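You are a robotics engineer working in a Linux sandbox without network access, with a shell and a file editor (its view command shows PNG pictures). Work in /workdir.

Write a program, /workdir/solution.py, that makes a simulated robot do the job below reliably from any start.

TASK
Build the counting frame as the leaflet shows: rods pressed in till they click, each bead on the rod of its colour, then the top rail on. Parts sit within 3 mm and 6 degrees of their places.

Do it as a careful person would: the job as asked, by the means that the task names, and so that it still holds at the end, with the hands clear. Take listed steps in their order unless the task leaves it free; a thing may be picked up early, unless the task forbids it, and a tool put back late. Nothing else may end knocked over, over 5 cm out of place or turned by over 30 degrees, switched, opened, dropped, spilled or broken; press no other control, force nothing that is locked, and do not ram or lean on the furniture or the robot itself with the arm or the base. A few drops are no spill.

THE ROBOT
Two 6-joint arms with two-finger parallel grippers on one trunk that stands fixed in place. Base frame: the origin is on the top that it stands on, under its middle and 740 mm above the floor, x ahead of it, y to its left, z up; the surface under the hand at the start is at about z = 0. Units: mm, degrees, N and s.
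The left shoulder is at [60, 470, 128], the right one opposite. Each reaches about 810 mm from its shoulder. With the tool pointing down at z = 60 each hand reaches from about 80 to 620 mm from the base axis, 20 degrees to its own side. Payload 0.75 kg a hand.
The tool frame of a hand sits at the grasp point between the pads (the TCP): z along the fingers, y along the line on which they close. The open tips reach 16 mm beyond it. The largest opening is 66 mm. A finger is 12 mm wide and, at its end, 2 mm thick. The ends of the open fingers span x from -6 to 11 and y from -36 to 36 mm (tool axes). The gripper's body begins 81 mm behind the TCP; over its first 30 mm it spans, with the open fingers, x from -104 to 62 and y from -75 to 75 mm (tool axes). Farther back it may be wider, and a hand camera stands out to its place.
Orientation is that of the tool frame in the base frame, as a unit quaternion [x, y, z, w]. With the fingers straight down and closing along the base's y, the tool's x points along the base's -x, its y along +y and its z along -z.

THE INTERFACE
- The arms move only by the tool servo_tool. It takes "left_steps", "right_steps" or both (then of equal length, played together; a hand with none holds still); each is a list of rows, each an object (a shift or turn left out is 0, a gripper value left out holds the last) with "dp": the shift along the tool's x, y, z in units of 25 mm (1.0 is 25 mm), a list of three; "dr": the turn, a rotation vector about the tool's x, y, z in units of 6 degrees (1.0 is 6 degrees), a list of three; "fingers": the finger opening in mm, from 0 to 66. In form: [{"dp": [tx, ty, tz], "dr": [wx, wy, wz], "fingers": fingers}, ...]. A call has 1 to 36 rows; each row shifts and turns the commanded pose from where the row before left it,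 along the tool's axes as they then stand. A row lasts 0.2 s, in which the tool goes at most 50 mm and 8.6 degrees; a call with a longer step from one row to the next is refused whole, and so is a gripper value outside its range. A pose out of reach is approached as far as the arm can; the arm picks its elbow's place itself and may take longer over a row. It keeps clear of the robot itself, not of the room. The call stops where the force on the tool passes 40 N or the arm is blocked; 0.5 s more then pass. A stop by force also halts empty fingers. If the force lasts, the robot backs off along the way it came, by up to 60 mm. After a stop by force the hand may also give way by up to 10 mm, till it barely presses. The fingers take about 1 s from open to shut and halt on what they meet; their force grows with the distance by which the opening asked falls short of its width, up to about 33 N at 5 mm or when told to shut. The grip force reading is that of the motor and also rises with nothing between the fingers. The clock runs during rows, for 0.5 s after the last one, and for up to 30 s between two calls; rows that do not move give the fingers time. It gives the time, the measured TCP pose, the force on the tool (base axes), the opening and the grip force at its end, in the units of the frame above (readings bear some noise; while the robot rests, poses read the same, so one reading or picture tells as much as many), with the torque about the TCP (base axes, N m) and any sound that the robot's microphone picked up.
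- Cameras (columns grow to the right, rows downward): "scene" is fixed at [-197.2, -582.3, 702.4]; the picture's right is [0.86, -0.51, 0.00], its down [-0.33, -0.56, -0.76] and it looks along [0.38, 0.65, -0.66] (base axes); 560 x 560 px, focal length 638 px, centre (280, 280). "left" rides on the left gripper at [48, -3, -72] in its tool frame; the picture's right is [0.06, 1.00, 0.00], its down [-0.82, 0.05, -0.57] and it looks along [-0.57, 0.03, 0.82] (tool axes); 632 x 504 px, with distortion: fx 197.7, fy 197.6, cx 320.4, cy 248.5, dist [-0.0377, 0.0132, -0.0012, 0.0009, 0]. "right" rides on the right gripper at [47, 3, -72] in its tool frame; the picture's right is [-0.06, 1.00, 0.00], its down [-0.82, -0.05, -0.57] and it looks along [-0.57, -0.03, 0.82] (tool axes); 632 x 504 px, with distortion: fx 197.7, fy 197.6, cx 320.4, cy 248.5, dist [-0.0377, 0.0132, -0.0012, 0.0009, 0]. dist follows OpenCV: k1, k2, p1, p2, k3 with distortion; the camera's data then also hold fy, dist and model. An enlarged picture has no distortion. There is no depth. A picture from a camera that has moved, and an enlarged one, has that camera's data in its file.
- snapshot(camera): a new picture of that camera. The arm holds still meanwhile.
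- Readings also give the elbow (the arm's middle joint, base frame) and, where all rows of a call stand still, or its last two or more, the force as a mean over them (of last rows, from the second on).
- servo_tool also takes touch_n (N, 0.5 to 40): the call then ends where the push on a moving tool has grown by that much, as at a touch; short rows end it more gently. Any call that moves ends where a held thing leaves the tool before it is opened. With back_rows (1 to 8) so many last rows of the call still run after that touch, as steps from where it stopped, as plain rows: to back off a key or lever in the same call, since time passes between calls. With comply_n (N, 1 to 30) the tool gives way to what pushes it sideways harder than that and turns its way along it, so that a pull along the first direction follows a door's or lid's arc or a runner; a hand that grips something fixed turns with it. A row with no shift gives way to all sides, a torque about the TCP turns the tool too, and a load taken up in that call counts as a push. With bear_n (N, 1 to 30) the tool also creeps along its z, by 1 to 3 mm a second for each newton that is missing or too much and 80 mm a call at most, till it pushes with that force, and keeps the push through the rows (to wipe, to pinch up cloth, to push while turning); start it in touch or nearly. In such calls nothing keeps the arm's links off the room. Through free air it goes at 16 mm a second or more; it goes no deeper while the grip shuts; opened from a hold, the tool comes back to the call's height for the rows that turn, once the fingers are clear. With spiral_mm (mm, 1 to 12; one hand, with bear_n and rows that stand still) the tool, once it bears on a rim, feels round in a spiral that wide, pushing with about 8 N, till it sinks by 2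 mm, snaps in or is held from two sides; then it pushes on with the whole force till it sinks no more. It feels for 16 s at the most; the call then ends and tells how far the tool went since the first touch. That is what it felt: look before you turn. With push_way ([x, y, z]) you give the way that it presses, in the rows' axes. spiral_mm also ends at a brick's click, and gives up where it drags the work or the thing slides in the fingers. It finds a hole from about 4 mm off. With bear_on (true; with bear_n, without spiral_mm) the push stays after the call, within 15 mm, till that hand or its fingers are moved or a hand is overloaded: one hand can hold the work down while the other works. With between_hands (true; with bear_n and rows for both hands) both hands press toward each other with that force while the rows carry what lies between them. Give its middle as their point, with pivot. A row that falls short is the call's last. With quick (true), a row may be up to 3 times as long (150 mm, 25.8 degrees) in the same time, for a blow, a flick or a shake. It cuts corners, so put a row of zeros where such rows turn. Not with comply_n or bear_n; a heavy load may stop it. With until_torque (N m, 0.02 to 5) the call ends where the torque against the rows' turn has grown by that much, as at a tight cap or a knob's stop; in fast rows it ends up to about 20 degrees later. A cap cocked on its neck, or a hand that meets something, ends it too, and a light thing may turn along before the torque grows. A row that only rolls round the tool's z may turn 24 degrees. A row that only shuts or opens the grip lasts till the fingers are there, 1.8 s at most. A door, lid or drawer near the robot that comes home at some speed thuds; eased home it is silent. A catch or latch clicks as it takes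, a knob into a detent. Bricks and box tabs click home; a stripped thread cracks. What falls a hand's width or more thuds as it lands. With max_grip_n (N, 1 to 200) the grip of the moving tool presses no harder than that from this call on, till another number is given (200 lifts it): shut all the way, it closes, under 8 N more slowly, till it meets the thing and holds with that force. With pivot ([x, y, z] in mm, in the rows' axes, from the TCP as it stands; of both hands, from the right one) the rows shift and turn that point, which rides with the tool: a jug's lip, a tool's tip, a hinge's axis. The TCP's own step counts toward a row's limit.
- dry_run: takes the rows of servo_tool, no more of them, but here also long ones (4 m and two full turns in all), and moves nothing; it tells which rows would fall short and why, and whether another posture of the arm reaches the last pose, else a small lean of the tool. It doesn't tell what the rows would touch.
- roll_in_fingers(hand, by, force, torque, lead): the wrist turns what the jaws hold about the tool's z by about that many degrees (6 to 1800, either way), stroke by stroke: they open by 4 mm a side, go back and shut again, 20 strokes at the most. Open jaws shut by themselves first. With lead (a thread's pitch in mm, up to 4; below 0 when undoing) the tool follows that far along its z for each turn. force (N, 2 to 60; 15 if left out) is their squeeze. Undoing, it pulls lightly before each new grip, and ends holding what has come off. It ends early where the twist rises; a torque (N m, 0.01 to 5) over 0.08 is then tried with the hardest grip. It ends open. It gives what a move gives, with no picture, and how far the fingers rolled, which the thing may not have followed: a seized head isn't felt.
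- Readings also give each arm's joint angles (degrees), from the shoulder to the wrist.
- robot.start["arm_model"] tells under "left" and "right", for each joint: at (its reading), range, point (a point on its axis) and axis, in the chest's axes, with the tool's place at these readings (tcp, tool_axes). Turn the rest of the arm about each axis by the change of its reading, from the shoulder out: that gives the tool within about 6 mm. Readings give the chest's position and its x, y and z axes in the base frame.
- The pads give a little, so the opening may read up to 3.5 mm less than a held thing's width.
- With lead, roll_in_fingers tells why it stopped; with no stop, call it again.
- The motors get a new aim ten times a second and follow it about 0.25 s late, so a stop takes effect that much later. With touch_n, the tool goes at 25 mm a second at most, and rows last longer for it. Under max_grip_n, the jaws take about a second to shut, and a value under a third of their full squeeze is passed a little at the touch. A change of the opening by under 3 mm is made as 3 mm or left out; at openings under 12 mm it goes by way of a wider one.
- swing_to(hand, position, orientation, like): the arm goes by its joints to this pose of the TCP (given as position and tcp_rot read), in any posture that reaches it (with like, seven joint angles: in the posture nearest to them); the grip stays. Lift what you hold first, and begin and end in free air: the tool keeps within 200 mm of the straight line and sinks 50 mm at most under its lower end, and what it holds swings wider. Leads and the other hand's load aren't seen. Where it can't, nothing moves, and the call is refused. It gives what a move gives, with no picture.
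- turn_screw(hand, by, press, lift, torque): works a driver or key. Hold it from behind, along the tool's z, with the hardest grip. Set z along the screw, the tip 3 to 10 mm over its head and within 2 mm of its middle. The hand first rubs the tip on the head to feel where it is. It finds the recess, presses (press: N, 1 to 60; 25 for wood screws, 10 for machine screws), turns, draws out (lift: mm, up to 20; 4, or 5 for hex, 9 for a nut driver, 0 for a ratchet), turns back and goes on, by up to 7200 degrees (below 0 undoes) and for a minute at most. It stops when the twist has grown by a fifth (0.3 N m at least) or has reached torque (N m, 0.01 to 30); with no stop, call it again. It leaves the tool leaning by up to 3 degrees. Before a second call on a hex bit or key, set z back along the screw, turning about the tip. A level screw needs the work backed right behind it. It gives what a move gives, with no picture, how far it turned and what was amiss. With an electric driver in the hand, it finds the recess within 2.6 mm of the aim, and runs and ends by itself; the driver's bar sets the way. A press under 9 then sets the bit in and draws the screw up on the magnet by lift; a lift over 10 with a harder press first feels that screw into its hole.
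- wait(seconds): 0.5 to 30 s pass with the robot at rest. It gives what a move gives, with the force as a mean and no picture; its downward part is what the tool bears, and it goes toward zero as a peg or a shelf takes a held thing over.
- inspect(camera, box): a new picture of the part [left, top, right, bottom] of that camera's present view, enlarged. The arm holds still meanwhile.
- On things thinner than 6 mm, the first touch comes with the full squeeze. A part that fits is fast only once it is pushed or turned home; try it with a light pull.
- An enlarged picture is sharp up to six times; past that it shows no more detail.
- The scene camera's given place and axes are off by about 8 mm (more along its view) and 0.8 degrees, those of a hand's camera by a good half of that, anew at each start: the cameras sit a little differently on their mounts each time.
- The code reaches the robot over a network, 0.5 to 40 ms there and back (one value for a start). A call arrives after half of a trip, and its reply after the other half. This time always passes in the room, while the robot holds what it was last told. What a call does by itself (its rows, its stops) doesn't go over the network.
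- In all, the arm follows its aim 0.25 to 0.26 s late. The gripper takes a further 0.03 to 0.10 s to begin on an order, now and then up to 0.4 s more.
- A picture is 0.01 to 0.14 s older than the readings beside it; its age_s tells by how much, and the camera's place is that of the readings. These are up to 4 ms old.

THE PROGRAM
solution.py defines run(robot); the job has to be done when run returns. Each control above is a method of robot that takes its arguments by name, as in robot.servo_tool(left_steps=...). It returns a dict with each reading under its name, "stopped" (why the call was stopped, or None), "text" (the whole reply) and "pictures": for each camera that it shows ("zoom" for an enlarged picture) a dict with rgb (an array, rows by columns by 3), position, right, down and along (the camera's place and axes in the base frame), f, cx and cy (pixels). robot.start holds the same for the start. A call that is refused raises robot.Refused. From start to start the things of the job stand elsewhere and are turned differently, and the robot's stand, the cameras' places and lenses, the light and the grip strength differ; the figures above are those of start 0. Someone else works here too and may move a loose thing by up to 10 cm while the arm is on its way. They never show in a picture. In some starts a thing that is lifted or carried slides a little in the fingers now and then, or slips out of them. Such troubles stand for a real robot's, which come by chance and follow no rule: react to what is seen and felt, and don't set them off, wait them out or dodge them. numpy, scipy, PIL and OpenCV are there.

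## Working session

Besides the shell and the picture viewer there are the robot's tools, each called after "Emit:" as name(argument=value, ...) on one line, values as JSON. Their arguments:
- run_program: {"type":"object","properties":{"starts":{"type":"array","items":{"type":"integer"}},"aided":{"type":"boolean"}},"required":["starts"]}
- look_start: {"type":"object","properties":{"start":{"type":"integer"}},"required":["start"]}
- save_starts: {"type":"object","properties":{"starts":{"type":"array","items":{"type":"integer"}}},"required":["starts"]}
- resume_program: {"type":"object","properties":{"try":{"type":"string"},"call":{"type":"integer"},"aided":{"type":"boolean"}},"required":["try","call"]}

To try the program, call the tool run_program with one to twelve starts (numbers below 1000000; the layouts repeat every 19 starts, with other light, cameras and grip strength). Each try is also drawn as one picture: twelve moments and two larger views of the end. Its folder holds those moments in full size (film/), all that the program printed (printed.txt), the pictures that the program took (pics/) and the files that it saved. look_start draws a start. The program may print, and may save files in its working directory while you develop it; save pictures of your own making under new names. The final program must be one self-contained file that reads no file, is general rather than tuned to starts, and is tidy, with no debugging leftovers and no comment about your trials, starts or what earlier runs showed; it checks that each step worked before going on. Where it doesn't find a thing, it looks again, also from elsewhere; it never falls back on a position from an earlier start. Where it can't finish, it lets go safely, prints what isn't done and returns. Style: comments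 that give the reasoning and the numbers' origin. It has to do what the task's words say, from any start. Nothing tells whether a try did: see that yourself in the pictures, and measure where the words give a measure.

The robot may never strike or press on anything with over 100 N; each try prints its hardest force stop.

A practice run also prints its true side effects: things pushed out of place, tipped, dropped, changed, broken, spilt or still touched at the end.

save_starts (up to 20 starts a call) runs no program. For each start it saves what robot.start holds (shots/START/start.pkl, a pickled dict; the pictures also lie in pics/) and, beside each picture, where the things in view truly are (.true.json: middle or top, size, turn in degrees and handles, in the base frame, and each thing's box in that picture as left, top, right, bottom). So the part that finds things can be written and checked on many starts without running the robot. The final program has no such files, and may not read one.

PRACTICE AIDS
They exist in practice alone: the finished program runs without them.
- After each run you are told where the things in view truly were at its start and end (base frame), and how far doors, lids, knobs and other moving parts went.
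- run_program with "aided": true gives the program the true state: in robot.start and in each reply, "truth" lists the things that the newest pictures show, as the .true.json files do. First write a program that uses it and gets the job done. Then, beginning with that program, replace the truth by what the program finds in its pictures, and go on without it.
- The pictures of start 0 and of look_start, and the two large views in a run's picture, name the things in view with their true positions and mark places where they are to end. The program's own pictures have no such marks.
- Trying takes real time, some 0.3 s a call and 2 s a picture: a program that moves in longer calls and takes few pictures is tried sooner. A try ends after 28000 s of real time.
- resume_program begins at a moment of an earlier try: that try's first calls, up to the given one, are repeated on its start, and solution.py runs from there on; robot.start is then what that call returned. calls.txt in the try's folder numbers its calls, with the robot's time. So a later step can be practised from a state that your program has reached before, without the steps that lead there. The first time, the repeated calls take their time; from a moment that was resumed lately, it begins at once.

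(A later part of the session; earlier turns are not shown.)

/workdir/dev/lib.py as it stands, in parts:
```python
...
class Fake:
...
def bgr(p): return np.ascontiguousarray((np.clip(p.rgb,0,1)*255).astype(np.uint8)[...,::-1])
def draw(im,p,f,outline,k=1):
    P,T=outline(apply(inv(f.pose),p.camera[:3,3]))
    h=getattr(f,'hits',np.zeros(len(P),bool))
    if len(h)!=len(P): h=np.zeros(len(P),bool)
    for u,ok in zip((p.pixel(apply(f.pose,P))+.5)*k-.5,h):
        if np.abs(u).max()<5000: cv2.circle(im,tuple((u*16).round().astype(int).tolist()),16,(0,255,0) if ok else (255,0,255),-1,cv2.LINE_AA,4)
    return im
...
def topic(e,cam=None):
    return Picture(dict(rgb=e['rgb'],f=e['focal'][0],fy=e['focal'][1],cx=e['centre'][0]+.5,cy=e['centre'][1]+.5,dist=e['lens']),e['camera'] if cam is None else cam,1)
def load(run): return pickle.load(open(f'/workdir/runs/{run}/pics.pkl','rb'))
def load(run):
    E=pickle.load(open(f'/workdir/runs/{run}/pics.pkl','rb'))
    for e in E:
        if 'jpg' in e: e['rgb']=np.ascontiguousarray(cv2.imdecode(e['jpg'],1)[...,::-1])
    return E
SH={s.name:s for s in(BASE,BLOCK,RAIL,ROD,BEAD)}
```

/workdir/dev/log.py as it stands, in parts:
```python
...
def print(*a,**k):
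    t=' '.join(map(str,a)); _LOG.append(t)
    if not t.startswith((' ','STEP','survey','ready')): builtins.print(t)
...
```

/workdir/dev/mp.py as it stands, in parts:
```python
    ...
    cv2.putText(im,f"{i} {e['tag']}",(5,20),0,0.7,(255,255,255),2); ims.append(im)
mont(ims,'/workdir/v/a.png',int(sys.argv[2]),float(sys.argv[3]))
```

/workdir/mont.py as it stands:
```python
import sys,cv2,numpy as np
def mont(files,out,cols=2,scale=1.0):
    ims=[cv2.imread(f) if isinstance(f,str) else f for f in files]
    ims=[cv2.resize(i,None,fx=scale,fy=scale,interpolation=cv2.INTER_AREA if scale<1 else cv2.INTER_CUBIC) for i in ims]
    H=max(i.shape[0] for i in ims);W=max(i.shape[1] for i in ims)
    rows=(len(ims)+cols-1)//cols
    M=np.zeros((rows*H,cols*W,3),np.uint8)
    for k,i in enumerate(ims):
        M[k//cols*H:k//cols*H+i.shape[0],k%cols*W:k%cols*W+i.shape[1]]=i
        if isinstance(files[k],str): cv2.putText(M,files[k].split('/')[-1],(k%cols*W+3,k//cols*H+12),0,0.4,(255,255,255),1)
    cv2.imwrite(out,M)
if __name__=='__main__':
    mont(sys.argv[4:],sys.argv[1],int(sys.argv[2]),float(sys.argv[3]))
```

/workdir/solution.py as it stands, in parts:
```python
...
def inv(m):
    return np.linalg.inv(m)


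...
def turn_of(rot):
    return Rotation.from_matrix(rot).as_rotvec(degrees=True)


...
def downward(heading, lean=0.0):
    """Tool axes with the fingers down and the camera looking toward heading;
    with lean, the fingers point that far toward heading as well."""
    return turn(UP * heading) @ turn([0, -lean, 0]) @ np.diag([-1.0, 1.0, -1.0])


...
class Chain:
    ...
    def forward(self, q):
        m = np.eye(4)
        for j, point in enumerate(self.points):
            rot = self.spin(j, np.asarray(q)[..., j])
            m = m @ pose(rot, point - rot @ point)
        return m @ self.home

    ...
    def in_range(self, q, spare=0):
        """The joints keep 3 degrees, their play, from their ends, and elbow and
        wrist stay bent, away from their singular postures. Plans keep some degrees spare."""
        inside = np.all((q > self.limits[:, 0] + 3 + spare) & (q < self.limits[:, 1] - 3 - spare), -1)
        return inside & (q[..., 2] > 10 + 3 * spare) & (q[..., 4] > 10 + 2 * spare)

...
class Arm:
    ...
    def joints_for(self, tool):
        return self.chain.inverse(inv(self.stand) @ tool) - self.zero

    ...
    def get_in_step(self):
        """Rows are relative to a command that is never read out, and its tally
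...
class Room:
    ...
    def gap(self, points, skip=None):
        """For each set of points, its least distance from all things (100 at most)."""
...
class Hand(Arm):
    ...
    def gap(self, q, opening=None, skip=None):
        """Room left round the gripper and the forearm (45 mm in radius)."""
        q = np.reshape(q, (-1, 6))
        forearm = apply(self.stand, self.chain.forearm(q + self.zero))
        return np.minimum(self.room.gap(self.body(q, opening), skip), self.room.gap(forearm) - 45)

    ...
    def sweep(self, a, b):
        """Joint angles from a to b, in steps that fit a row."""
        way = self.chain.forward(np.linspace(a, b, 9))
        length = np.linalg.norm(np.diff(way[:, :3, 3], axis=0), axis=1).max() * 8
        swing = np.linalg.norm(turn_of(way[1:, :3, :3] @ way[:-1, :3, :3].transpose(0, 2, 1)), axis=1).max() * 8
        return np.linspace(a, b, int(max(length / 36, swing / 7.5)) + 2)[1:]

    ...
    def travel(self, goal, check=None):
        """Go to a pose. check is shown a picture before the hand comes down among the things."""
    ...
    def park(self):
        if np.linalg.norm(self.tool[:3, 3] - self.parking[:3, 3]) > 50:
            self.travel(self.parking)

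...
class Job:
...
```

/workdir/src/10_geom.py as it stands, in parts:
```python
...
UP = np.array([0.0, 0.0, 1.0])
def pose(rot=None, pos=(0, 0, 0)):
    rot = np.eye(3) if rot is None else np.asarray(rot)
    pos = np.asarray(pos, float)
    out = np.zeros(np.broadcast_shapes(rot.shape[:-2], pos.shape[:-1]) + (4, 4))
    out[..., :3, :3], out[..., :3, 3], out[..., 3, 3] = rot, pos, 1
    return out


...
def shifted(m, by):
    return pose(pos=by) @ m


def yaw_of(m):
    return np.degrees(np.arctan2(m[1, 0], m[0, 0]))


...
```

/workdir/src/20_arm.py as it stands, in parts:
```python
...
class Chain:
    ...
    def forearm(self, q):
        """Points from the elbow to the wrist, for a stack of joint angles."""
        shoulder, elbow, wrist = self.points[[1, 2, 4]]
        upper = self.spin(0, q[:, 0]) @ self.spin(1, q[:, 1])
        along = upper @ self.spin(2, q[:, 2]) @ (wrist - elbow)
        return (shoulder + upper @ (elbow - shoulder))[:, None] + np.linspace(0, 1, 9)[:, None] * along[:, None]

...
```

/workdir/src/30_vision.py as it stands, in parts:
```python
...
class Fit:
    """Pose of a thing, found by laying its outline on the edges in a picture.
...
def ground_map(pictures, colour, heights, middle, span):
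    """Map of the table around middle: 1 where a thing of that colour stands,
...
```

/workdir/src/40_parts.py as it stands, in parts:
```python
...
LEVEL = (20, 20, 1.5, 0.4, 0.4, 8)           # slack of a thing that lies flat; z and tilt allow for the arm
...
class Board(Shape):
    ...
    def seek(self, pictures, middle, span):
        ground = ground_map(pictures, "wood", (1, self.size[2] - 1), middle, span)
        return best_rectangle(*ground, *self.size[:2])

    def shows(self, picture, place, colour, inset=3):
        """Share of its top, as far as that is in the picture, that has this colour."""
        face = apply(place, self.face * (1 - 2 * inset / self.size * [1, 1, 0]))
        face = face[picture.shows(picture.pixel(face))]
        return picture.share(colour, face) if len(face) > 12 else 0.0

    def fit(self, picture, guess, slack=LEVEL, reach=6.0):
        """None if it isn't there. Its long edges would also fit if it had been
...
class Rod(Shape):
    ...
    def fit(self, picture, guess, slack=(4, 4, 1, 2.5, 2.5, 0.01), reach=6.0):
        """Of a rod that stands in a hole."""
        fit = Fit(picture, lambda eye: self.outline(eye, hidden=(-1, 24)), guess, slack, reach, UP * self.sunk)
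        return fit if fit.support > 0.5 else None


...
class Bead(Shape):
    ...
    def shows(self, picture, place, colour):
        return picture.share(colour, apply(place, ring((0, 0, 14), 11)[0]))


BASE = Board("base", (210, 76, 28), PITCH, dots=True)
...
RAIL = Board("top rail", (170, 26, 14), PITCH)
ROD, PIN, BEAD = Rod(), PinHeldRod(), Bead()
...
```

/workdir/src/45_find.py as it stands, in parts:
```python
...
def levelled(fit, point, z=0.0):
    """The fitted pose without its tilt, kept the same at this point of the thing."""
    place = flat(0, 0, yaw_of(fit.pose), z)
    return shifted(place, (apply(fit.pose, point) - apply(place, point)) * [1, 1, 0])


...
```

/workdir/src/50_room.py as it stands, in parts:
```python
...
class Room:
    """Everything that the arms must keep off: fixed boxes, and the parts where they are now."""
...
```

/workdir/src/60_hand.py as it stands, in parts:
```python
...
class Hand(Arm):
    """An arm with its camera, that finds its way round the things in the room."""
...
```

```bash
cd /workdir && for s in 20 26 31; do echo == $s; grep -n -B4 "Looking again" runs/018_start$s/log.txt | grep -v survey: | cut -c1-240 | head -32; done
```

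```text
== 20
97-   [76] locate base: sup 0.85 d [-0.92  0.08 -0.36] [ 0.03 -0.02 -0.21]
98-   [77] locate yellow bead: sup 0.81 d [-0.02  0.33  0.59] [-1.63  2.49  0.  ]
99-STEP yellow bead at the yellow dot t 463.1
100-  pick yellow bead right lean 30 at [ 296.48 -261.28    2.61] [ 50.  24. 103. -15.  82. 158.]
101:Looking again: the yellow bead isn't where it was.
--
133-STEP top rail t 635.3
134-  pick top rail left lean 0 at [244.4  315.75   0.  ] [ 40.  -6. 141.  -3.  47.  83.]
135-   [105] locate top rail: sup 0.92 d [0.51 0.62 0.12] [0.01 0.14 0.19]
136-   trim True [ 0.1   0.28 -0.77] [0.5  0.32 0.04]
137:Looking again: the base isn't where it was.
139-STEP top rail t 682.2
140:Looking again: the base isn't where it was.
142-STEP top rail t 720.8
143:Looking again: the base isn't where it was.
145-STEP top rail t 759.5
146:Looking again: the base isn't where it was.
== 26
99-STEP yellow bead at the yellow dot t 486.3
100-  pick yellow bead left lean 30 at [ 218.25 -178.35    3.53] [ 82.  56.  42. -20.  58.  44.]
101-   [78] locate yellow bead: sup 1.00 d [-1.   -0.64  1.61] [-0.15 -0.9  -0.  ]
102-   !! send ['do', 'fetch', 'take', 'shift', 'follow'] False stopped in row 1 (left hand): the force on the tool changed by as much as was asked; the commanded pose now lies on the row's line, as far along as the tool got [] t 495.3 [ 21
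103:Looking again: the left hand was stopped on its way: stopped in row 1 (left hand): the force on the tool changed by as much as was asked; the commanded pose now lies on the row's line, as far along as the tool got.
--
105-STEP yellow bead at the yellow dot t 518.9
106-  pick yellow bead left lean 30 at [ 218.39 -179.22    3.07] [ 82.  57.  42. -20.  58.  44.]
107-   [86] locate yellow bead: sup 0.96 d [-1.73 -0.19  2.24] [-0.06 -1.35 -0.  ]
108-   !! send ['do', 'fetch', 'take', 'shift', 'follow'] False stopped in row 3 (left hand): the force on the tool changed by as much as was asked; the commanded pose now lies on the row's line, as far along as the tool got [] t 543.8 [ 21
109:Looking again: the left hand was stopped on its way: stopped in row 3 (left hand): the force on the tool changed by as much as was asked; the commanded pose now lies on the row's line, as far along as the tool got.
--
111-STEP yellow bead at the yellow dot t 567.3
112-  pick yellow bead left lean 30 at [ 218.34 -179.11    3.84] [ 82.  57.  42. -20.  58.  44.]
113-   [94] locate yellow bead: sup 1.00 d [-1.58 -0.13  1.34] [-0.06 -1.06  0.  ]
114-   !! send ['do', 'fetch', 'take', 'shift', 'follow'] False stopped in row 2 (left hand): the force on the tool changed by as much as was asked; the commanded pose now lies on the row's line, as far along as the tool got [] t 590.1 [ 21
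115:Looking again: the left hand was stopped on its way: stopped in row 2 (left hand): the force on the tool changed by as much as was asked; the commanded pose now lies on the row's line, as far along as the tool got.
--
147-STEP top rail t 746.1
148-  pick top rail left lean 0 at [183.43 345.87   0.  ] [ 45. -18. 154.   1.  45. -84.]
149-   [120] locate top rail: sup 1.00 d [ 0.46 -0.34  0.54] [-0.03  0.07 -0.03]
150-   trim True [-0.81 -0.18 -1.13] [0.32 0.51 0.18]
151:Looking again: the base isn't where it was.
152:Looking again: no top rail, or the base or the leaflet, is to be seen.
153:Looking again: no top rail, or the base or the leaflet, is to be seen.
154:Looking again: no top rail, or the base or the leaflet, is to be seen.
155:Looking again: no top rail, or the base or the leaflet, is to be seen.
== 31
104-   [80] grip: sup 0.96 d [ 0.19 -0.34  1.06] [-0.21 -0.83 -0.  ] tip [ 0.29 -0.37  1.06] w 32.9 g 32.7
105-   trim True [-0.07  0.18  0.6 ] [ 0.32  0.19 -0.06]
106-   lower 0.7 click False F [-1.1  0.8  2.8] lat/z/Fz/est: 0.3/25/4/4 0.4/23/4/2 0.3/22/4/3 0.5/20/3/3 0.3/18/4/2 0.5/16/4/2 0.5/15/6/3 0.6/13/4/3 0.6/11/4/2 0.9/9/2/2 0.1/6/4/0 0.3/5/-0/-1 0.4/4/3/2 0.5/3/3/3 0.3/1/3/2 tilt [0.11 0.03 0
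107-   [81] locate base: sup 0.78 d [-0.06 -0.57  0.24] [ 0.04 -0.01 -0.37]
108:Looking again: the yellow bead isn't where it was.
--
133-STEP top rail t 657.1
134-  pick top rail left lean 0 at [456.71  56.89   0.  ] [ 46.  53.  45.  -0.  83. 138.]
135-   [104] locate top rail: sup 0.92 d [ 0.33  1.03 -0.06] [ 0.02 -0.03 -0.  ]
136-   !! send ['do', 'fetch', 'take', 'shift', 'follow'] False stopped in row 2 (left hand): the force on the tool changed by as much as was asked; the commanded pose now lies on the row's line, as far along as the tool got [] t 666.8 [457
137:Looking again: the left hand was stopped on its way: stopped in row 2 (left hand): the force on the tool changed by as much as was asked; the commanded pose now lies on the row's line, as far along as the tool got.
--
139-STEP top rail t 691.1
140-  pick top rail left lean 0 at [456.29  56.99   0.  ] [ 46.  53.  45.  -0.  83. 138.]
141-   [112] locate top rail: sup 0.91 d [-0.    0.58 -0.28] [-0.01  0.01  0.03]
142-   trim True [-0.18 -0.2   0.88] [ 0.31  0.05 -0.21]
143:Looking again: the base isn't where it was.
144:Looking again: no top rail, or the base or the leaflet, is to be seen.
145:Looking again: no top rail, or the base or the leaflet, is to be seen.
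146:Looking again: no top rail, or the base or the leaflet, is to be seen.
```

```bash
cd /workdir && cat > dev/mm.py <<'E'
# montage of pictures from several runs: mm.py cols scale run:i,j run:k ...
from lib import *
ims=[]
for a in sys.argv[3:]:
    run,idx=a.split(':'); P=load(run)
    for i in idx.split(','):
        e=P[int(i)]; im=np.ascontiguousarray(e['rgb'][...,::-1])
        if 'fit' in e:
            class F: pose=e['fit']
            sh=SH[e['shape']]; draw(im,topic(e),F,sh.held_outline if e.get('held') else sh.outline)
        cv2.putText(im,f"{run[4:]} {i} {e['tag']}",(5,20),0,0.7,(255,255,255),2); ims.append(im)
mont(ims,'/workdir/v/a.png',int(sys.argv[1]),float(sys.argv[2]))
E
export PYTHONPATH=dev:$PYTHONPATH; python dev/mm.py 3 0.75 018_start10:67,68 018_start20:78,79,106,107 018_start26:121,122 018_start31:82
```

```text
(no output)
```

View /workdir/v/a.png

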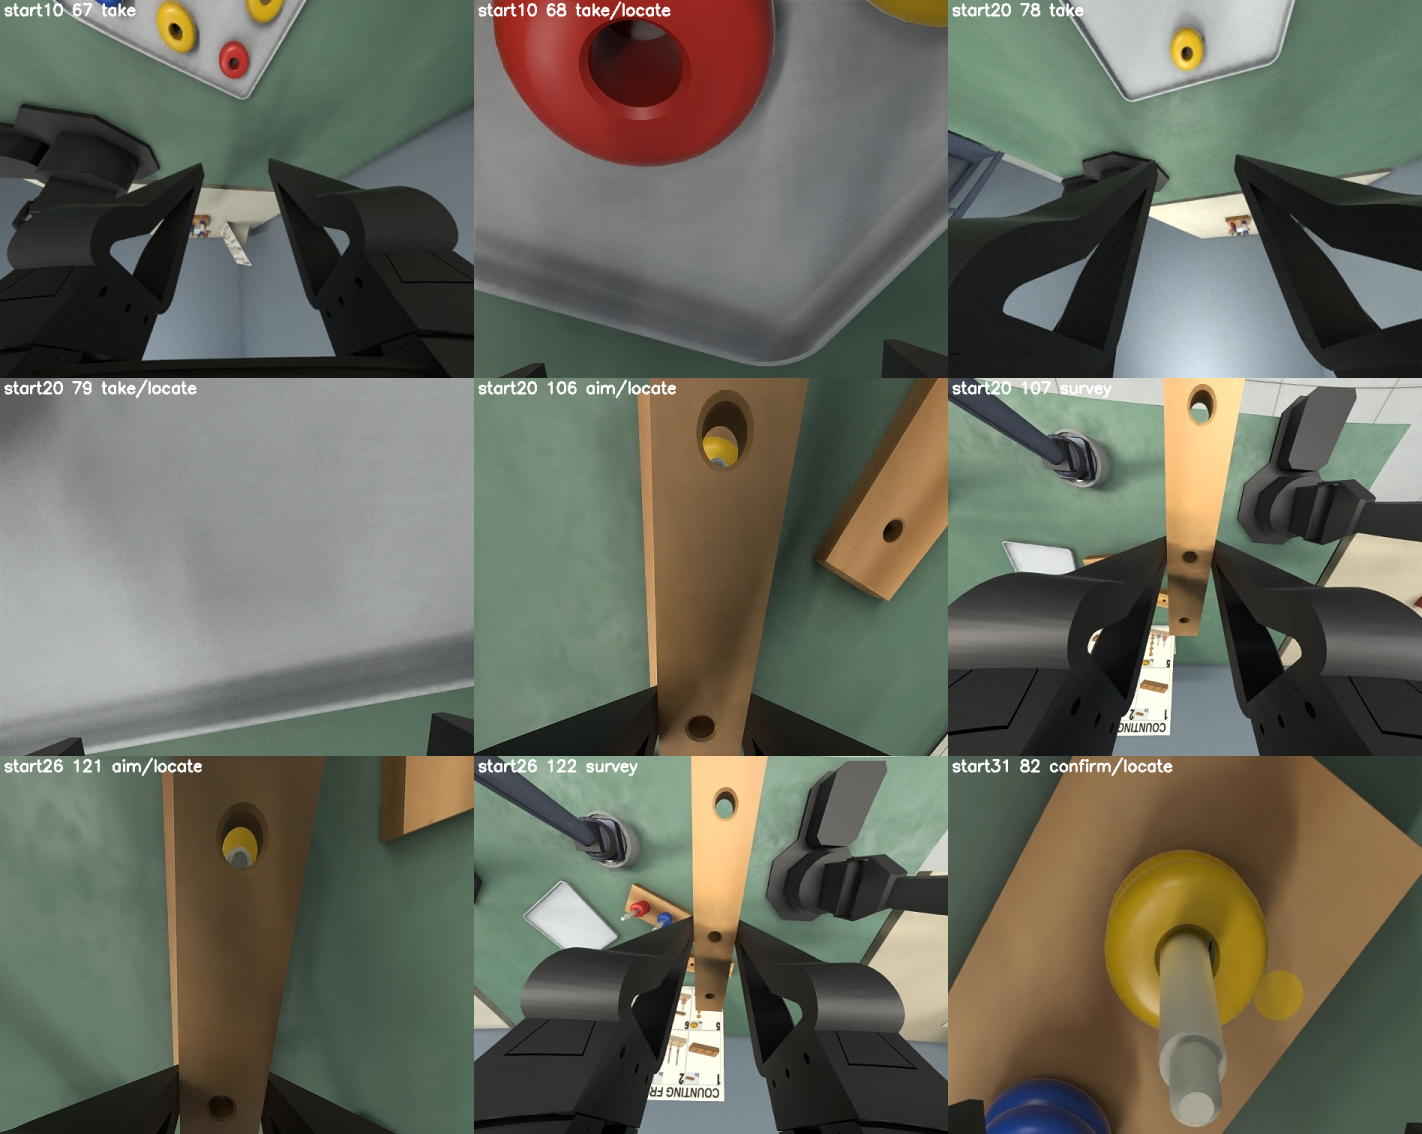

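```bash
cd /workdir && export PYTHONPATH=dev:$PYTHONPATH; cat > dev/t19.py <<'E'
from lib import *
P=load('018_start23')
idx=[i for i,e in enumerate(P) if e['tag'].startswith('survey')]
print(idx)
pics=[topic(P[i]) for i in idx[:6]]
s,g=RAIL.seek(pics,(250,30),480); print(s,g[:3,3],yaw_of(g))
for p in pics:
    f=Fit(p,RAIL.outline,g,LEVEL,6); print(f.support,f.pose[:3,3],RAIL.fit(p,g) is not None)
G,_=ground_map(pics,'wood',(1,13),(250,30),480)
ims=[bgr(p) for p in pics[:3]]+[cv2.resize(cv2.cvtColor(((G+1)*127).astype(np.uint8),cv2.COLOR_GRAY2BGR),(632,504))]
P=load('018_start31'); e=P[82]; p=topic(e); base=P[81]['fit']
for k in range(4):
    f=Fit(p,BEAD.outline,levelled(type('F',(),dict(pose=base)),BASE.holes[2])@pose(pos=(62,0,28+15*k)),(6,6,2,2,2,.01),4,UP*7.5); print(k,f.support,f.pose[:3,3])
    if k in(1,2): ims.append(draw(bgr(p),p,f,BEAD.outline))
mont(ims,'/workdir/v/a.png',3,0.75)
for run in('018_start10','018_start23'):
    for m in pickle.load(open(f'runs/{run}/moves.pkl','rb')):
        if not m['ok']: print(run,m['ctx'][-2:],m['q'].round(0),m['q0'].round(0),m['path'][-1].round(0))
E
python dev/t19.py; grep STEP runs/018_start31/log.txt | sed -n 9,12p
```

```text
[21, 22, 23, 24, 25, 26, 28, 29, 30, 31, 32, 33, 95, 96, 97, 98, 99, 100, 113, 114, 115, 116, 117, 118, 119, 120, 121, 122, 123, 124, 125, 126, 127, 128, 129, 130, 131, 132, 133, 134, 135, 136, 137, 138, 139, 140, 141, 142, 143, 144, 145, 146, 147, 148, 149, 150, 151, 152, 153, 154, 155, 156, 157, 158, 159, 160, 161, 162, 163, 164, 165, 166, 167, 168]
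0.6858077049255371 [128. 304.   0.] 129.0
0.8645833333333334 [125.81 305.09  -0.64] False
0.7083333333333334 [127.72 302.68  -0.35] False
0.0 [128. 304.   0.] False
0.53125 [129.19 304.72  -0.05] False
0.0 [128. 304.   0.] False
0.0 [128. 304.   0.] False
0 0.4246575342465753 [268.03 224.05  29.81]
1 0.5205479452054794 [268.17 224.98  44.02]
2 0.4520547945205479 [267.03 227.57  54.73]
3 0.1917808219178082 [268.26 223.22  69.51]
018_start10 ['aim', 'travel'] [ 67.  55.  13.  10.  96. -35.] [ 67.  52.  40.  10.  74. -39.] [ 55.  -4. 108.   9.  60. -29.]
018_start10 ['take', 'shift'] [78. 56. 36. -3. 70.  4.] [78. 56. 34. -3. 72.  4.] [78. 56. 40. -3. 65.  4.]
018_start10 ['take', 'travel'] [ 28. -18. 141.  16.  84.  32.] [ 28. -25. 131.  16. 100.  37.] [ 28. -13. 145.  17.  75.  29.]
018_start10 ['take', 'travel'] [ 28. -19. 141.  16.  84.  32.] [ 27. -25. 131.  16. 100.  37.] [ 28. -13. 145.  17.  75.  29.]
018_start10 ['take', 'travel'] [ 28. -19. 141.  16.  84.  32.] [ 28. -25. 131.  16. 100.  37.] [ 28. -13. 145.  17.  75.  29.]
018_start10 ['take', 'travel'] [ 28. -19. 141.  16.  84.  32.] [ 28. -25. 131.  16. 100.  37.] [ 28. -13. 145.  17.  75.  29.]
018_start10 ['take', 'travel'] [ 28. -18. 141.  16.  84.  32.] [ 28. -25. 131.  16.  99.  37.] [ 28. -13. 145.  17.  75.  29.]
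018_start23 ['aim', 'travel'] [ 73.  46.  13.   1. 119.   2.] [ 43.  -2. 104.   1.  77. -32.] [ 74.  47.  11.   1. 120.   4.]
STEP yellow bead at the yellow dot t 447.7
STEP yellow bead at the yellow dot t 490.3
STEP yellow bead at the yellow dot t 553.1
STEP yellow bead at the yellow dot t 569.0
```

View /workdir/v/a.png

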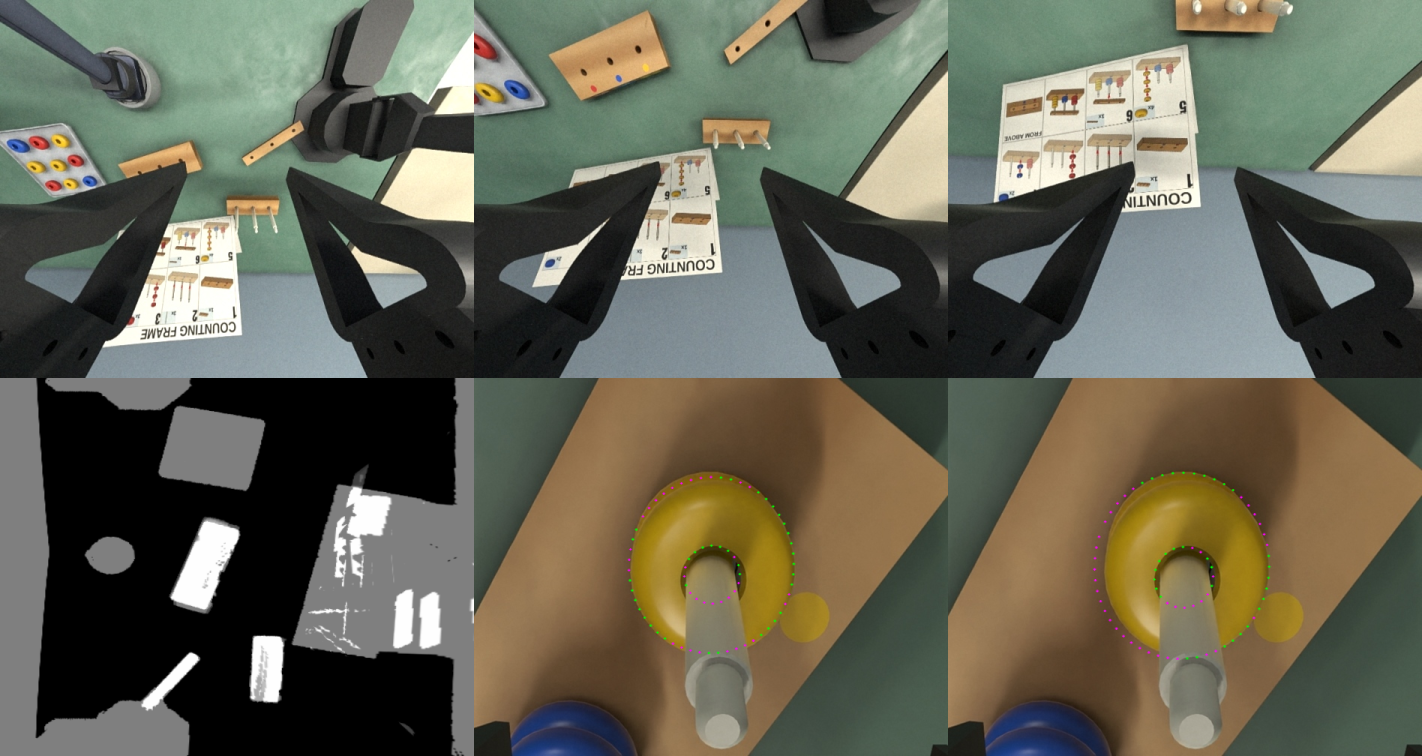

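```bash
cd /workdir && cat > dev/e13.py <<'E'

import pickle
def run(robot):
    job=Job(robot); hand=job.hands[0]; job.hands[1].get_in_step(); job.hands[1].park()
    hand.travel(pose(downward(0),(260,300,250))); hand.get_in_step()
    rng=np.random.default_rng(1); out=[]; n=0
    while len(out)<330:
        a=rng.uniform(-110,10); r=rng.uniform(100,230)
        goal=pose(downward(rng.uniform(0,360),rng.choice([0,0,0,10,20,30,-10,-20,-30])),(62+r*np.cos(np.radians(a)),470+r*np.sin(np.radians(a)),rng.choice([18,18,60,120])))
        q=hand.joints_for(goal)
        if not hand.chain.in_range(q,0): continue
        g=hand.gap(q,44)[0]
        if not -25<g<45: continue
        path=hand.sweep(hand.command,q); path=path[np.unique(np.linspace(0,len(path)-1,12).round().astype(int))]
        last,rows=hand.chain.forward(hand.command),[]
        for nxt in hand.chain.forward(path):
            c=inv(last)@nxt; rows.append({"dp":(c[:3,3]/25).tolist(),"dr":(turn_of(c[:3,:3])/6).tolist()}); last=nxt
        rep=robot.dry_run(left_steps=rows)
        if len(out)<4: print({k:v for k,v in rep.items() if k!='pictures'})
        out.append((q,goal,len(rows),rep['text'],g))
    pickle.dump(out,open('dry.pkl','wb'))
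E
cat src/*.py dev/e13.py > solution.py
```

```text
(no output)
```

Emit:
run_program(starts=[10])

```text
start 10: the program ran to its end; ended at 10 s after 335 calls; force stops 0; side effects: none; picture: runs/019_start10/film.png
truly, at the start (base frame, mm): counting frame base middle [211.0, 94.0, 14.0], turned -140.0 degrees; top rail middle [142.0, 355.0, 7.0], turned -170.0 degrees; bead middle [221.0, -111.0, 12.0], turned -105.0 degrees; bead middle [203.0, -165.0, 12.0], turned -105.0 degrees; bead middle [189.0, -218.0, 12.0], turned -105.0 degrees; bead middle [273.0, -123.0, 12.0], turned -105.0 degrees; bead middle [264.0, -178.0, 12.0], turned -105.0 degrees; bead middle [243.0, -236.0, 12.0], turned -105.0 degrees; bead middle [334.0, -139.0, 12.0], turned -105.0 degrees; bead middle [318.0, -198.0, 12.0], turned -105.0 degrees; bead middle [301.0, -250.0, 12.0], turned -105.0 degrees; rod middle [314.0, 416.0, 69.0], turned -82.0 degrees; rod middle [322.0, 367.0, 69.0], turned -82.0 degrees; rod middle [329.0, 317.0, 69.0], turned -82.0 degrees; bead tray middle [260.0, -180.0, 6.0], turned -105.0 degrees; leaflet middle [531.0, 95.0, 133.0], turned -102.0 degrees
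truly, at the end (base frame, mm): counting frame base middle [211.0, 94.0, 14.0], turned -140.0 degrees; top rail middle [142.0, 355.0, 7.0], turned -170.0 degrees; bead middle [221.0, -111.0, 12.0], turned -105.0 degrees; bead middle [203.0, -165.0, 12.0], turned -105.0 degrees; bead middle [189.0, -218.0, 12.0], turned -105.0 degrees; bead middle [273.0, -123.0, 12.0], turned -105.0 degrees; bead middle [264.0, -178.0, 12.0], turned -105.0 degrees; bead middle [243.0, -236.0, 12.0], turned -105.0 degrees; bead middle [334.0, -139.0, 12.0], turned -105.0 degrees; bead middle [318.0, -198.0, 12.0], turned -105.0 degrees; bead middle [301.0, -250.0, 12.0], turned -105.0 degrees; rod middle [314.0, 416.0, 69.0], turned -82.0 degrees; rod middle [322.0, 367.0, 69.0], turned -82.0 degrees; rod middle [329.0, 317.0, 69.0], turned -82.0 degrees; rod block middle [322.0, 367.0, 14.0], turned -82.0 degrees; leaflet middle [531.0, 95.0, 133.0], turned -102.0 degrees
{'stopped': None, 'text': 'every row is in reach', 'every row is in reach': ''}
{'stopped': None, 'text': "left hand would fall short: row 11, 12 (row 11: the arm would meet the robot's body; short by 22.0 mm and 8.0 degrees; no clear posture reaches the last pose from here)", 'left hand would fall short': "row 11, 12 (row 11: the arm would meet the robot's body; short by 22.0 mm and 8.0 degrees; no clear posture reaches the last pose from here)"}
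{'stopped': None, 'text': 'every row is in reach', 'every row is in reach': ''}
{'stopped': None, 'text': "left hand would fall short: row 12 (row 12: the arm would meet the robot's body; short by 11.0 mm and 6.0 degrees; no clear posture reaches the last pose from here; it does with the tool turned by [14.0, -4.0, -3.0] degrees about the base axes)", 'left hand would fall short': "row 12 (row 12: the arm would meet the robot's body; short by 11.0 mm and 6.0 degrees; no clear posture reaches the last pose from here; it does with the tool turned by [14.0, -4.0, -3.0] degrees about the base axes)"}
```

```bash
cd /workdir && export PYTHONPATH=dev:$PYTHONPATH; cat > dev/t20.py <<'E'
from lib import *
import re
D=pickle.load(open('runs/019_start10/dry.pkl','rb'))
S=pickle.load(open('shots/10/start.pkl','rb'))
room=Room(); hand=Hand(Fake(S),'left',room)
bad=np.array([('row %d '%d[2] in d[3].split('(')[0]+' ' or ', %d '%d[2] in d[3].split('(')[0]) for d in D]); g=np.array([d[4] for d in D])
print(bad.mean(), sum('short' in d[3] for d in D))
for lo in range(-25,45,5):
    m=(g>=lo)&(g<lo+5); print(lo,m.sum(),bad[m].mean().round(2))
from collections import Counter
print(Counter(re.sub(r'[-\d.]+','',d[3].split('(')[1].split(';')[0]) for d in D if '(' in d[3]))
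for d,b in zip(D,bad):
    if (b and d[4]>8) or (not b and d[4]<-5): print(b,d[0].round(0),d[1][:3,3].round(0),round(d[4]),(d[3].split('(')+[''])[1][:70])
E
python dev/t20.py
```

```text
0.3696969696969697 122
-25 10 0.7
-20 24 0.88
-15 19 0.74
-10 28 0.86
-5 27 0.52
0 29 0.34
5 29 0.31
10 25 0.4
15 16 0.25
20 23 0.13
25 29 0.1
30 18 0.0
35 18 0.17
40 35 0.0
Counter({"row : the arm would meet the robot's body": 122})
True [  93.  -18.  154.   14.   47. -111.] [ 18. 307.  18.] 29 row 12: the arm would meet the robot's body; short by 11.0 mm and 6.0 
False [  27.  -58.  157.  -18.   56. -143.] [226. 443. 120.] -22 
True [ 56. -24. 158.   0.  46.  95.] [144. 347.  18.] 8 row 8: the arm would meet the robot's body; short by 35.0 mm and 5.0 d
False [ 28. -44. 152.  27.  53. 122.] [194. 317. 120.] -10 
True [ 84. -16. 155.  26.  50.  55.] [ 11. 314.  18.] 24 row 12: the arm would meet the robot's body; short by 22.0 mm and 1.0 
True [ 75. -17. 153. -11.  49. 129.] [130. 323.  18.] 12 row 9: the arm would meet the robot's body; short by 8.0 mm and 1.0 de
True [ 32. -17. 153.   0.  44.  55.] [211. 376.  18.] 16 row 8: the arm would meet the robot's body; short by 5.0 mm and 0.0 de
False [  86.  -29.  151.    0.   58. -136.] [ 72. 308.  60.] -19 
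True [ -0. -22. 157.  14.  44.  88.] [219. 436.  18.] 11 row 12: the arm would meet the robot's body; short by 19.0 mm and 8.0 
True [ 40.  -3. 146.  17.  64.  20.] [131. 342.  18.] 14 row 9: the arm would meet the robot's body; short by 15.0 mm and 2.0 d
True [  70.  -20.  159.   30.   43. -106.] [ 51. 298.  18.] 10 row 12: the arm would meet the robot's body; short by 14.0 mm and 6.0 
False [ 18. -58. 156.   6.  52. 168.] [219. 400. 120.] -22 
True [  3. -22. 157.   0.  45.  98.] [216. 462.  18.] 14 row 12: the arm would meet the robot's body; short by 21.0 mm and 7.0 
True [  16.   -7.  151.   27.   59. -148.] [171. 358.  18.] 16 row 12: the arm would meet the robot's body; short by 19.0 mm and 10.0
True [ 27. -29. 152.  11.  61.  64.] [175. 374.  60.] 8 row 7: the arm would meet the robot's body; short by 22.0 mm and 5.0 d
False [105. -50. 149.   0.  81. 121.] [ 34. 369. 120.] -8 
False [ 50. -33. 160. -38.  50. -84.] [235. 409.  60.] -18 
True [ 58. -11. 151.   7.  60.  14.] [110. 347.  18.] 8 row 9: the arm would meet the robot's body; short by 17.0 mm and 2.0 d
False [  27.  -31.  158.  -37.   37. -106.] [275. 442.  60.] -7 
True [   8.  -13.  157.   35.   54. -138.] [171. 361.  18.] 11 row 11: the arm would meet the robot's body; short by 13.0 mm and 6.0 
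False [  60.  -19.  155.    0.   45. -164.] [144. 324.  18.] -12 
True [ 72. -12. 152. -20.  54. 139.] [160. 346.  18.] 14 row 10: the arm would meet the robot's body; short by 17.0 mm and 3.0 
True [  6. -11. 143.   6.  78.   9.] [184. 437.  60.] 36 row 8: the arm would meet the robot's body; short by 4.0 mm and 1.0 de
False [ 72. -50. 149.   0.  81.  52.] [ 92. 370. 120.] -7 
True [  17.  -19.  158.   25.   50. -124.] [171. 366.  18.] 9 row 11: the arm would meet the robot's body; short by 13.0 mm and 5.0 
False [ 33. -54. 151.  10.  82. -81.] [121. 389. 120.] -13 
True [ 36. -14. 146. -14.  76. -21.] [182. 437.  60.] 8 row 10: the arm would meet the robot's body; short by 9.0 mm and 3.0 d
False [ 61. -28. 151.   9.  50. 130.] [131. 296.  60.] -14 
True [ 58. -16. 153. -13.  48. 118.] [177. 345.  18.] 29 row 9: the arm would meet the robot's body; short by 10.0 mm and 2.0 d
True [ 20. -12. 144.   6.  78.   8.] [168. 409.  60.] 35 row 8: the arm would meet the robot's body; short by 18.0 mm and 2.0 d
True [ 31. -10. 154.  32.  56.  38.] [129. 325.  18.] 20 row 9: the arm would meet the robot's body; short by 21.0 mm and 4.0 d
True [ 29. -14. 158. -42.  48. -52.] [239. 483.  18.] 18 row 12: the arm would meet the robot's body; short by 31.0 mm and 14.0
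True [ 11.  -9. 153.  36.  53.  43.] [191. 349.  18.] 27 row 11: the arm would meet the robot's body; short by 16.0 mm and 5.0 
True [ 58. -31. 152.   0.  59. -96.] [140. 340.  60.] 12 row 12: the arm would meet the robot's body; short by 15.0 mm and 9.0 
True [114. -29. 154. -23.  60. 111.] [ 63. 312.  60.] 12 row 10: the arm would meet the robot's body; short by 15.0 mm and 2.0 
True [ 44.  -7. 151. -37.  53. 135.] [246. 422.  18.] 36 row 12: the arm would meet the robot's body; short by 8.0 mm and 1.0 d
False [120. -67. 158. -18.  64.  38.] [ 43. 329. 120.] -10 
False [ 74. -50. 163. -11.  49.  31.] [128. 337.  60.] -6 
False [ 78. -46. 153. -31.  73. -86.] [182. 371. 120.] -21 
False [ -1. -27. 150.   0.  57. 151.] [228. 471.  60.] -19 
True [ 74. -15. 147.  25.  70.  38.] [ 24. 315.  60.] 20 row 10: the arm would meet the robot's body; short by 8.0 mm and 1.0 d
True [111. -27. 161.  -6.  37.  27.] [ 14. 309.  18.] 12 row 12: the arm would meet the robot's body; short by 16.0 mm and 4.0 
True [-15. -19. 155.  13.  47.  67.] [224. 479.  18.] 23 row 12: the arm would meet the robot's body; short by 13.0 mm and 4.0 
True [ 95. -23. 158.  14.  45. -95.] [ 12. 321.  18.] 10 row 11: the arm would meet the robot's body; short by 17.0 mm and 8.0 
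```

```bash
cd /workdir && export PYTHONPATH=dev:$PYTHONPATH; cat >> dev/t20.py <<'E'
print('----')
T=np.array([d[1] for d in D]); Q=np.array([d[0] for d in D])
def segd(P,a,b):
    t=np.clip(((P-a)*(b-a)).sum(-1)/((b-a)**2).sum(-1),0,1); return np.linalg.norm(P-a-t[...,None]*(b-a),axis=-1)
elbow=hand.chain.forearm(Q)[:,0]; sh=hand.chain.shoulder
def best(f):
    o=np.argsort(f); errs=[(~bad[o[:k]]).sum()+bad[o[k:]].sum() for k in range(len(f))]; k=int(np.argmin(errs)); return errs[k],f[o[k]].round(0)
for z in(16,0,-40,-80,-120,-160):
  for x in (-60,-30,0,30):
    P=(T@np.array([x,0,z,1]))[:,:3]
    print(z,x,[best(segd(P,sh*[1,1,0]+UP*lo,sh*[1,1,0]+UP*hi)) for lo,hi in((0,128),(0,60),(-50,20))],best(segd(P,sh,elbow)))
E
python dev/t20.py | sed -n '/----/,$p' | sed 's/np.int64//g; s/np.float64//g'
```

```text
----
16 -60 [((121), (71.0)), ((118), (80.0)), ((113), (104.0))] ((122), (59.0))
16 -30 [((116), (163.0)), ((113), (163.0)), ((102), (129.0))] ((122), (86.0))
16 0 [((105), (150.0)), ((100), (153.0)), ((79), (146.0))] ((122), (103.0))
16 30 [((105), (156.0)), ((101), (153.0)), ((87), (147.0))] ((122), (77.0))
0 -60 [((121), (71.0)), ((116), (89.0)), ((113), (110.0))] ((122), (60.0))
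0 -30 [((113), (164.0)), ((109), (164.0)), ((86), (156.0))] ((122), (87.0))
0 0 [((101), (157.0)), ((92), (160.0)), ((67), (149.0))] ((122), (101.0))
0 30 [((104), (156.0)), ((93), (157.0)), ((73), (157.0))] ((122), (73.0))
-40 -60 [((120), (78.0)), ((114), (112.0)), ((103), (143.0))] ((121), (70.0))
-40 -30 [((112), (164.0)), ((85), (163.0)), ((56), (172.0))] ((120), (94.0))
-40 0 [((93), (154.0)), ((62), (163.0)), ((32), (173.0))] ((114), (167.0))
-40 30 [((102), (145.0)), ((75), (156.0)), ((67), (158.0))] ((116), (160.0))
-80 -60 [((119), (87.0)), ((103), (145.0)), ((94), (196.0))] ((119), (87.0))
-80 -30 [((101), (161.0)), ((58), (168.0)), ((49), (186.0))] ((107), (161.0))
-80 0 [((83), (162.0)), ((38), (172.0)), ((32), (196.0))] ((86), (162.0))
-80 30 [((92), (140.0)), ((67), (171.0)), ((62), (197.0))] ((95), (159.0))
-120 -60 [((110), (130.0)), ((90), (195.0)), ((86), (217.0))] ((115), (123.0))
-120 -30 [((79), (155.0)), ((54), (191.0)), ((52), (219.0))] ((82), (161.0))
-120 0 [((68), (166.0)), ((35), (192.0)), ((42), (215.0))] ((70), (164.0))
-120 30 [((79), (164.0)), ((65), (200.0)), ((62), (224.0))] ((83), (162.0))
-160 -60 [((96), (165.0)), ((83), (226.0)), ((78), (258.0))] ((110), (146.0))
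-160 -30 [((64), (177.0)), ((61), (209.0)), ((61), (239.0))] ((72), (164.0))
-160 0 [((57), (181.0)), ((47), (217.0)), ((58), (236.0))] ((61), (176.0))
-160 30 [((73), (185.0)), ((64), (225.0)), ((65), (244.0))] ((78), (175.0))
```

```bash
cd /workdir && for s in 10 20 23; do echo == $s; grep -E "^survey|bead isn't|pick .*bead" runs/018_start$s/log.txt | sed -E "s/\('(base|rod|top rail|rod block)', \[[^]]*\]\),? ?//g; s/ bead//g; s/\.0//g; s/[()']//g" | cut -c1-330 | grep -B2 -A2 "isnt"; done
```

```text
== 10
  pick red left lean 20 at [ 199.49 -166.68    3.84] [78. 56. 40. -3. 65.  4.]
  pick red right lean 30 at [ 2979 -253.98    3.85] [ 56.  20. 111. -23.  72. 146.]
Looking again: the red isnt where it was.
survey: [red, [282, -228, 4], blue, [185, -220, 4], blue, [331, -143, 3], yellow, [261, -181, 4], yellow, [239, -239, 2], yellow, [218, -114, 4], yellow, [314, -201, 2]]
  pick red right lean 30 at [ 2826 -227.86    3.77] [  43.   27.   98.    7.   84. -166.]
== 20
  pick yellow left lean 20 at [ 2513 -142.34    1.97] [ 76.  56.  42. -14.  68.  38.]
  pick yellow right lean 30 at [ 296.48 -261.28    2.61] [ 50.  24. 103. -15.  82. 158.]
Looking again: the yellow isnt where it was.
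survey: [yellow, [362, -210, 1], yellow, [307, -200, 3], yellow, [245, -179, 3]]
  pick yellow right lean 30 at [ 306.55 -200.21    2.93] [  39.   30.   93.   16.   84. -151.]
== 23
  pick yellow right lean 10 at [ 201.53 -267.83    1.66] [ 54. -10. 146.   2.  33. -25.]
  pick yellow right lean 10 at [ 209.41 -328.76    3.18] [ 54.  -8. 144. -14.  50. 137.]
Looking again: the yellow isnt where it was.
survey: [yellow, [233, -239, 2], yellow, [133, -227, 2]]
  pick yellow right lean 10 at [ 233.18 -239.46    1.69] [ 54.  -3. 139.  -2.  33.  -6.]
```

```bash
cd /workdir && export PYTHONPATH=dev:$PYTHONPATH; cat > dev/t21.py <<'E'
from lib import *
import time
R=[]
for run in sys.argv[1:]:
    P=load(run)
    for i,e in enumerate(P):
        if e['tag']=='confirm/locate' and e.get('shape')=='bead':
            p=topic(e); g=e['guess']; out=[]
            for dz in(-15,0,15):
                out.append(Fit(p,BEAD.outline,shifted(g,UP*dz),(0.8,0.8,0.8,1,1,.01),1.5,UP*7.5).support)
            R.append(out+[BEAD.shows(p,g,e['colour']),g[2,3]])
            if out[1]-max(out[0],out[2])<0.25: print(run,i,e['colour'],np.array(R[-1]))
R=np.array(R); print(len(R),R.min(0),R.mean(0),R.max(0))
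E
python dev/t21.py 018_start{10,20,21,23,26,31}
```

```text
018_start10 92 blue [ 0.44  0.67  0.33  0.56 43.  ]
018_start20 103 yellow [ 0.48  0.71  0.21  0.56 73.  ]
018_start26 70 blue [ 0.41  0.66  0.33  0.5  43.  ]
54 [ 0.    0.66  0.08  0.5  28.  ] [ 0.38  0.78  0.27  0.63 44.67] [ 0.51  0.85  0.47  0.88 73.  ]
```

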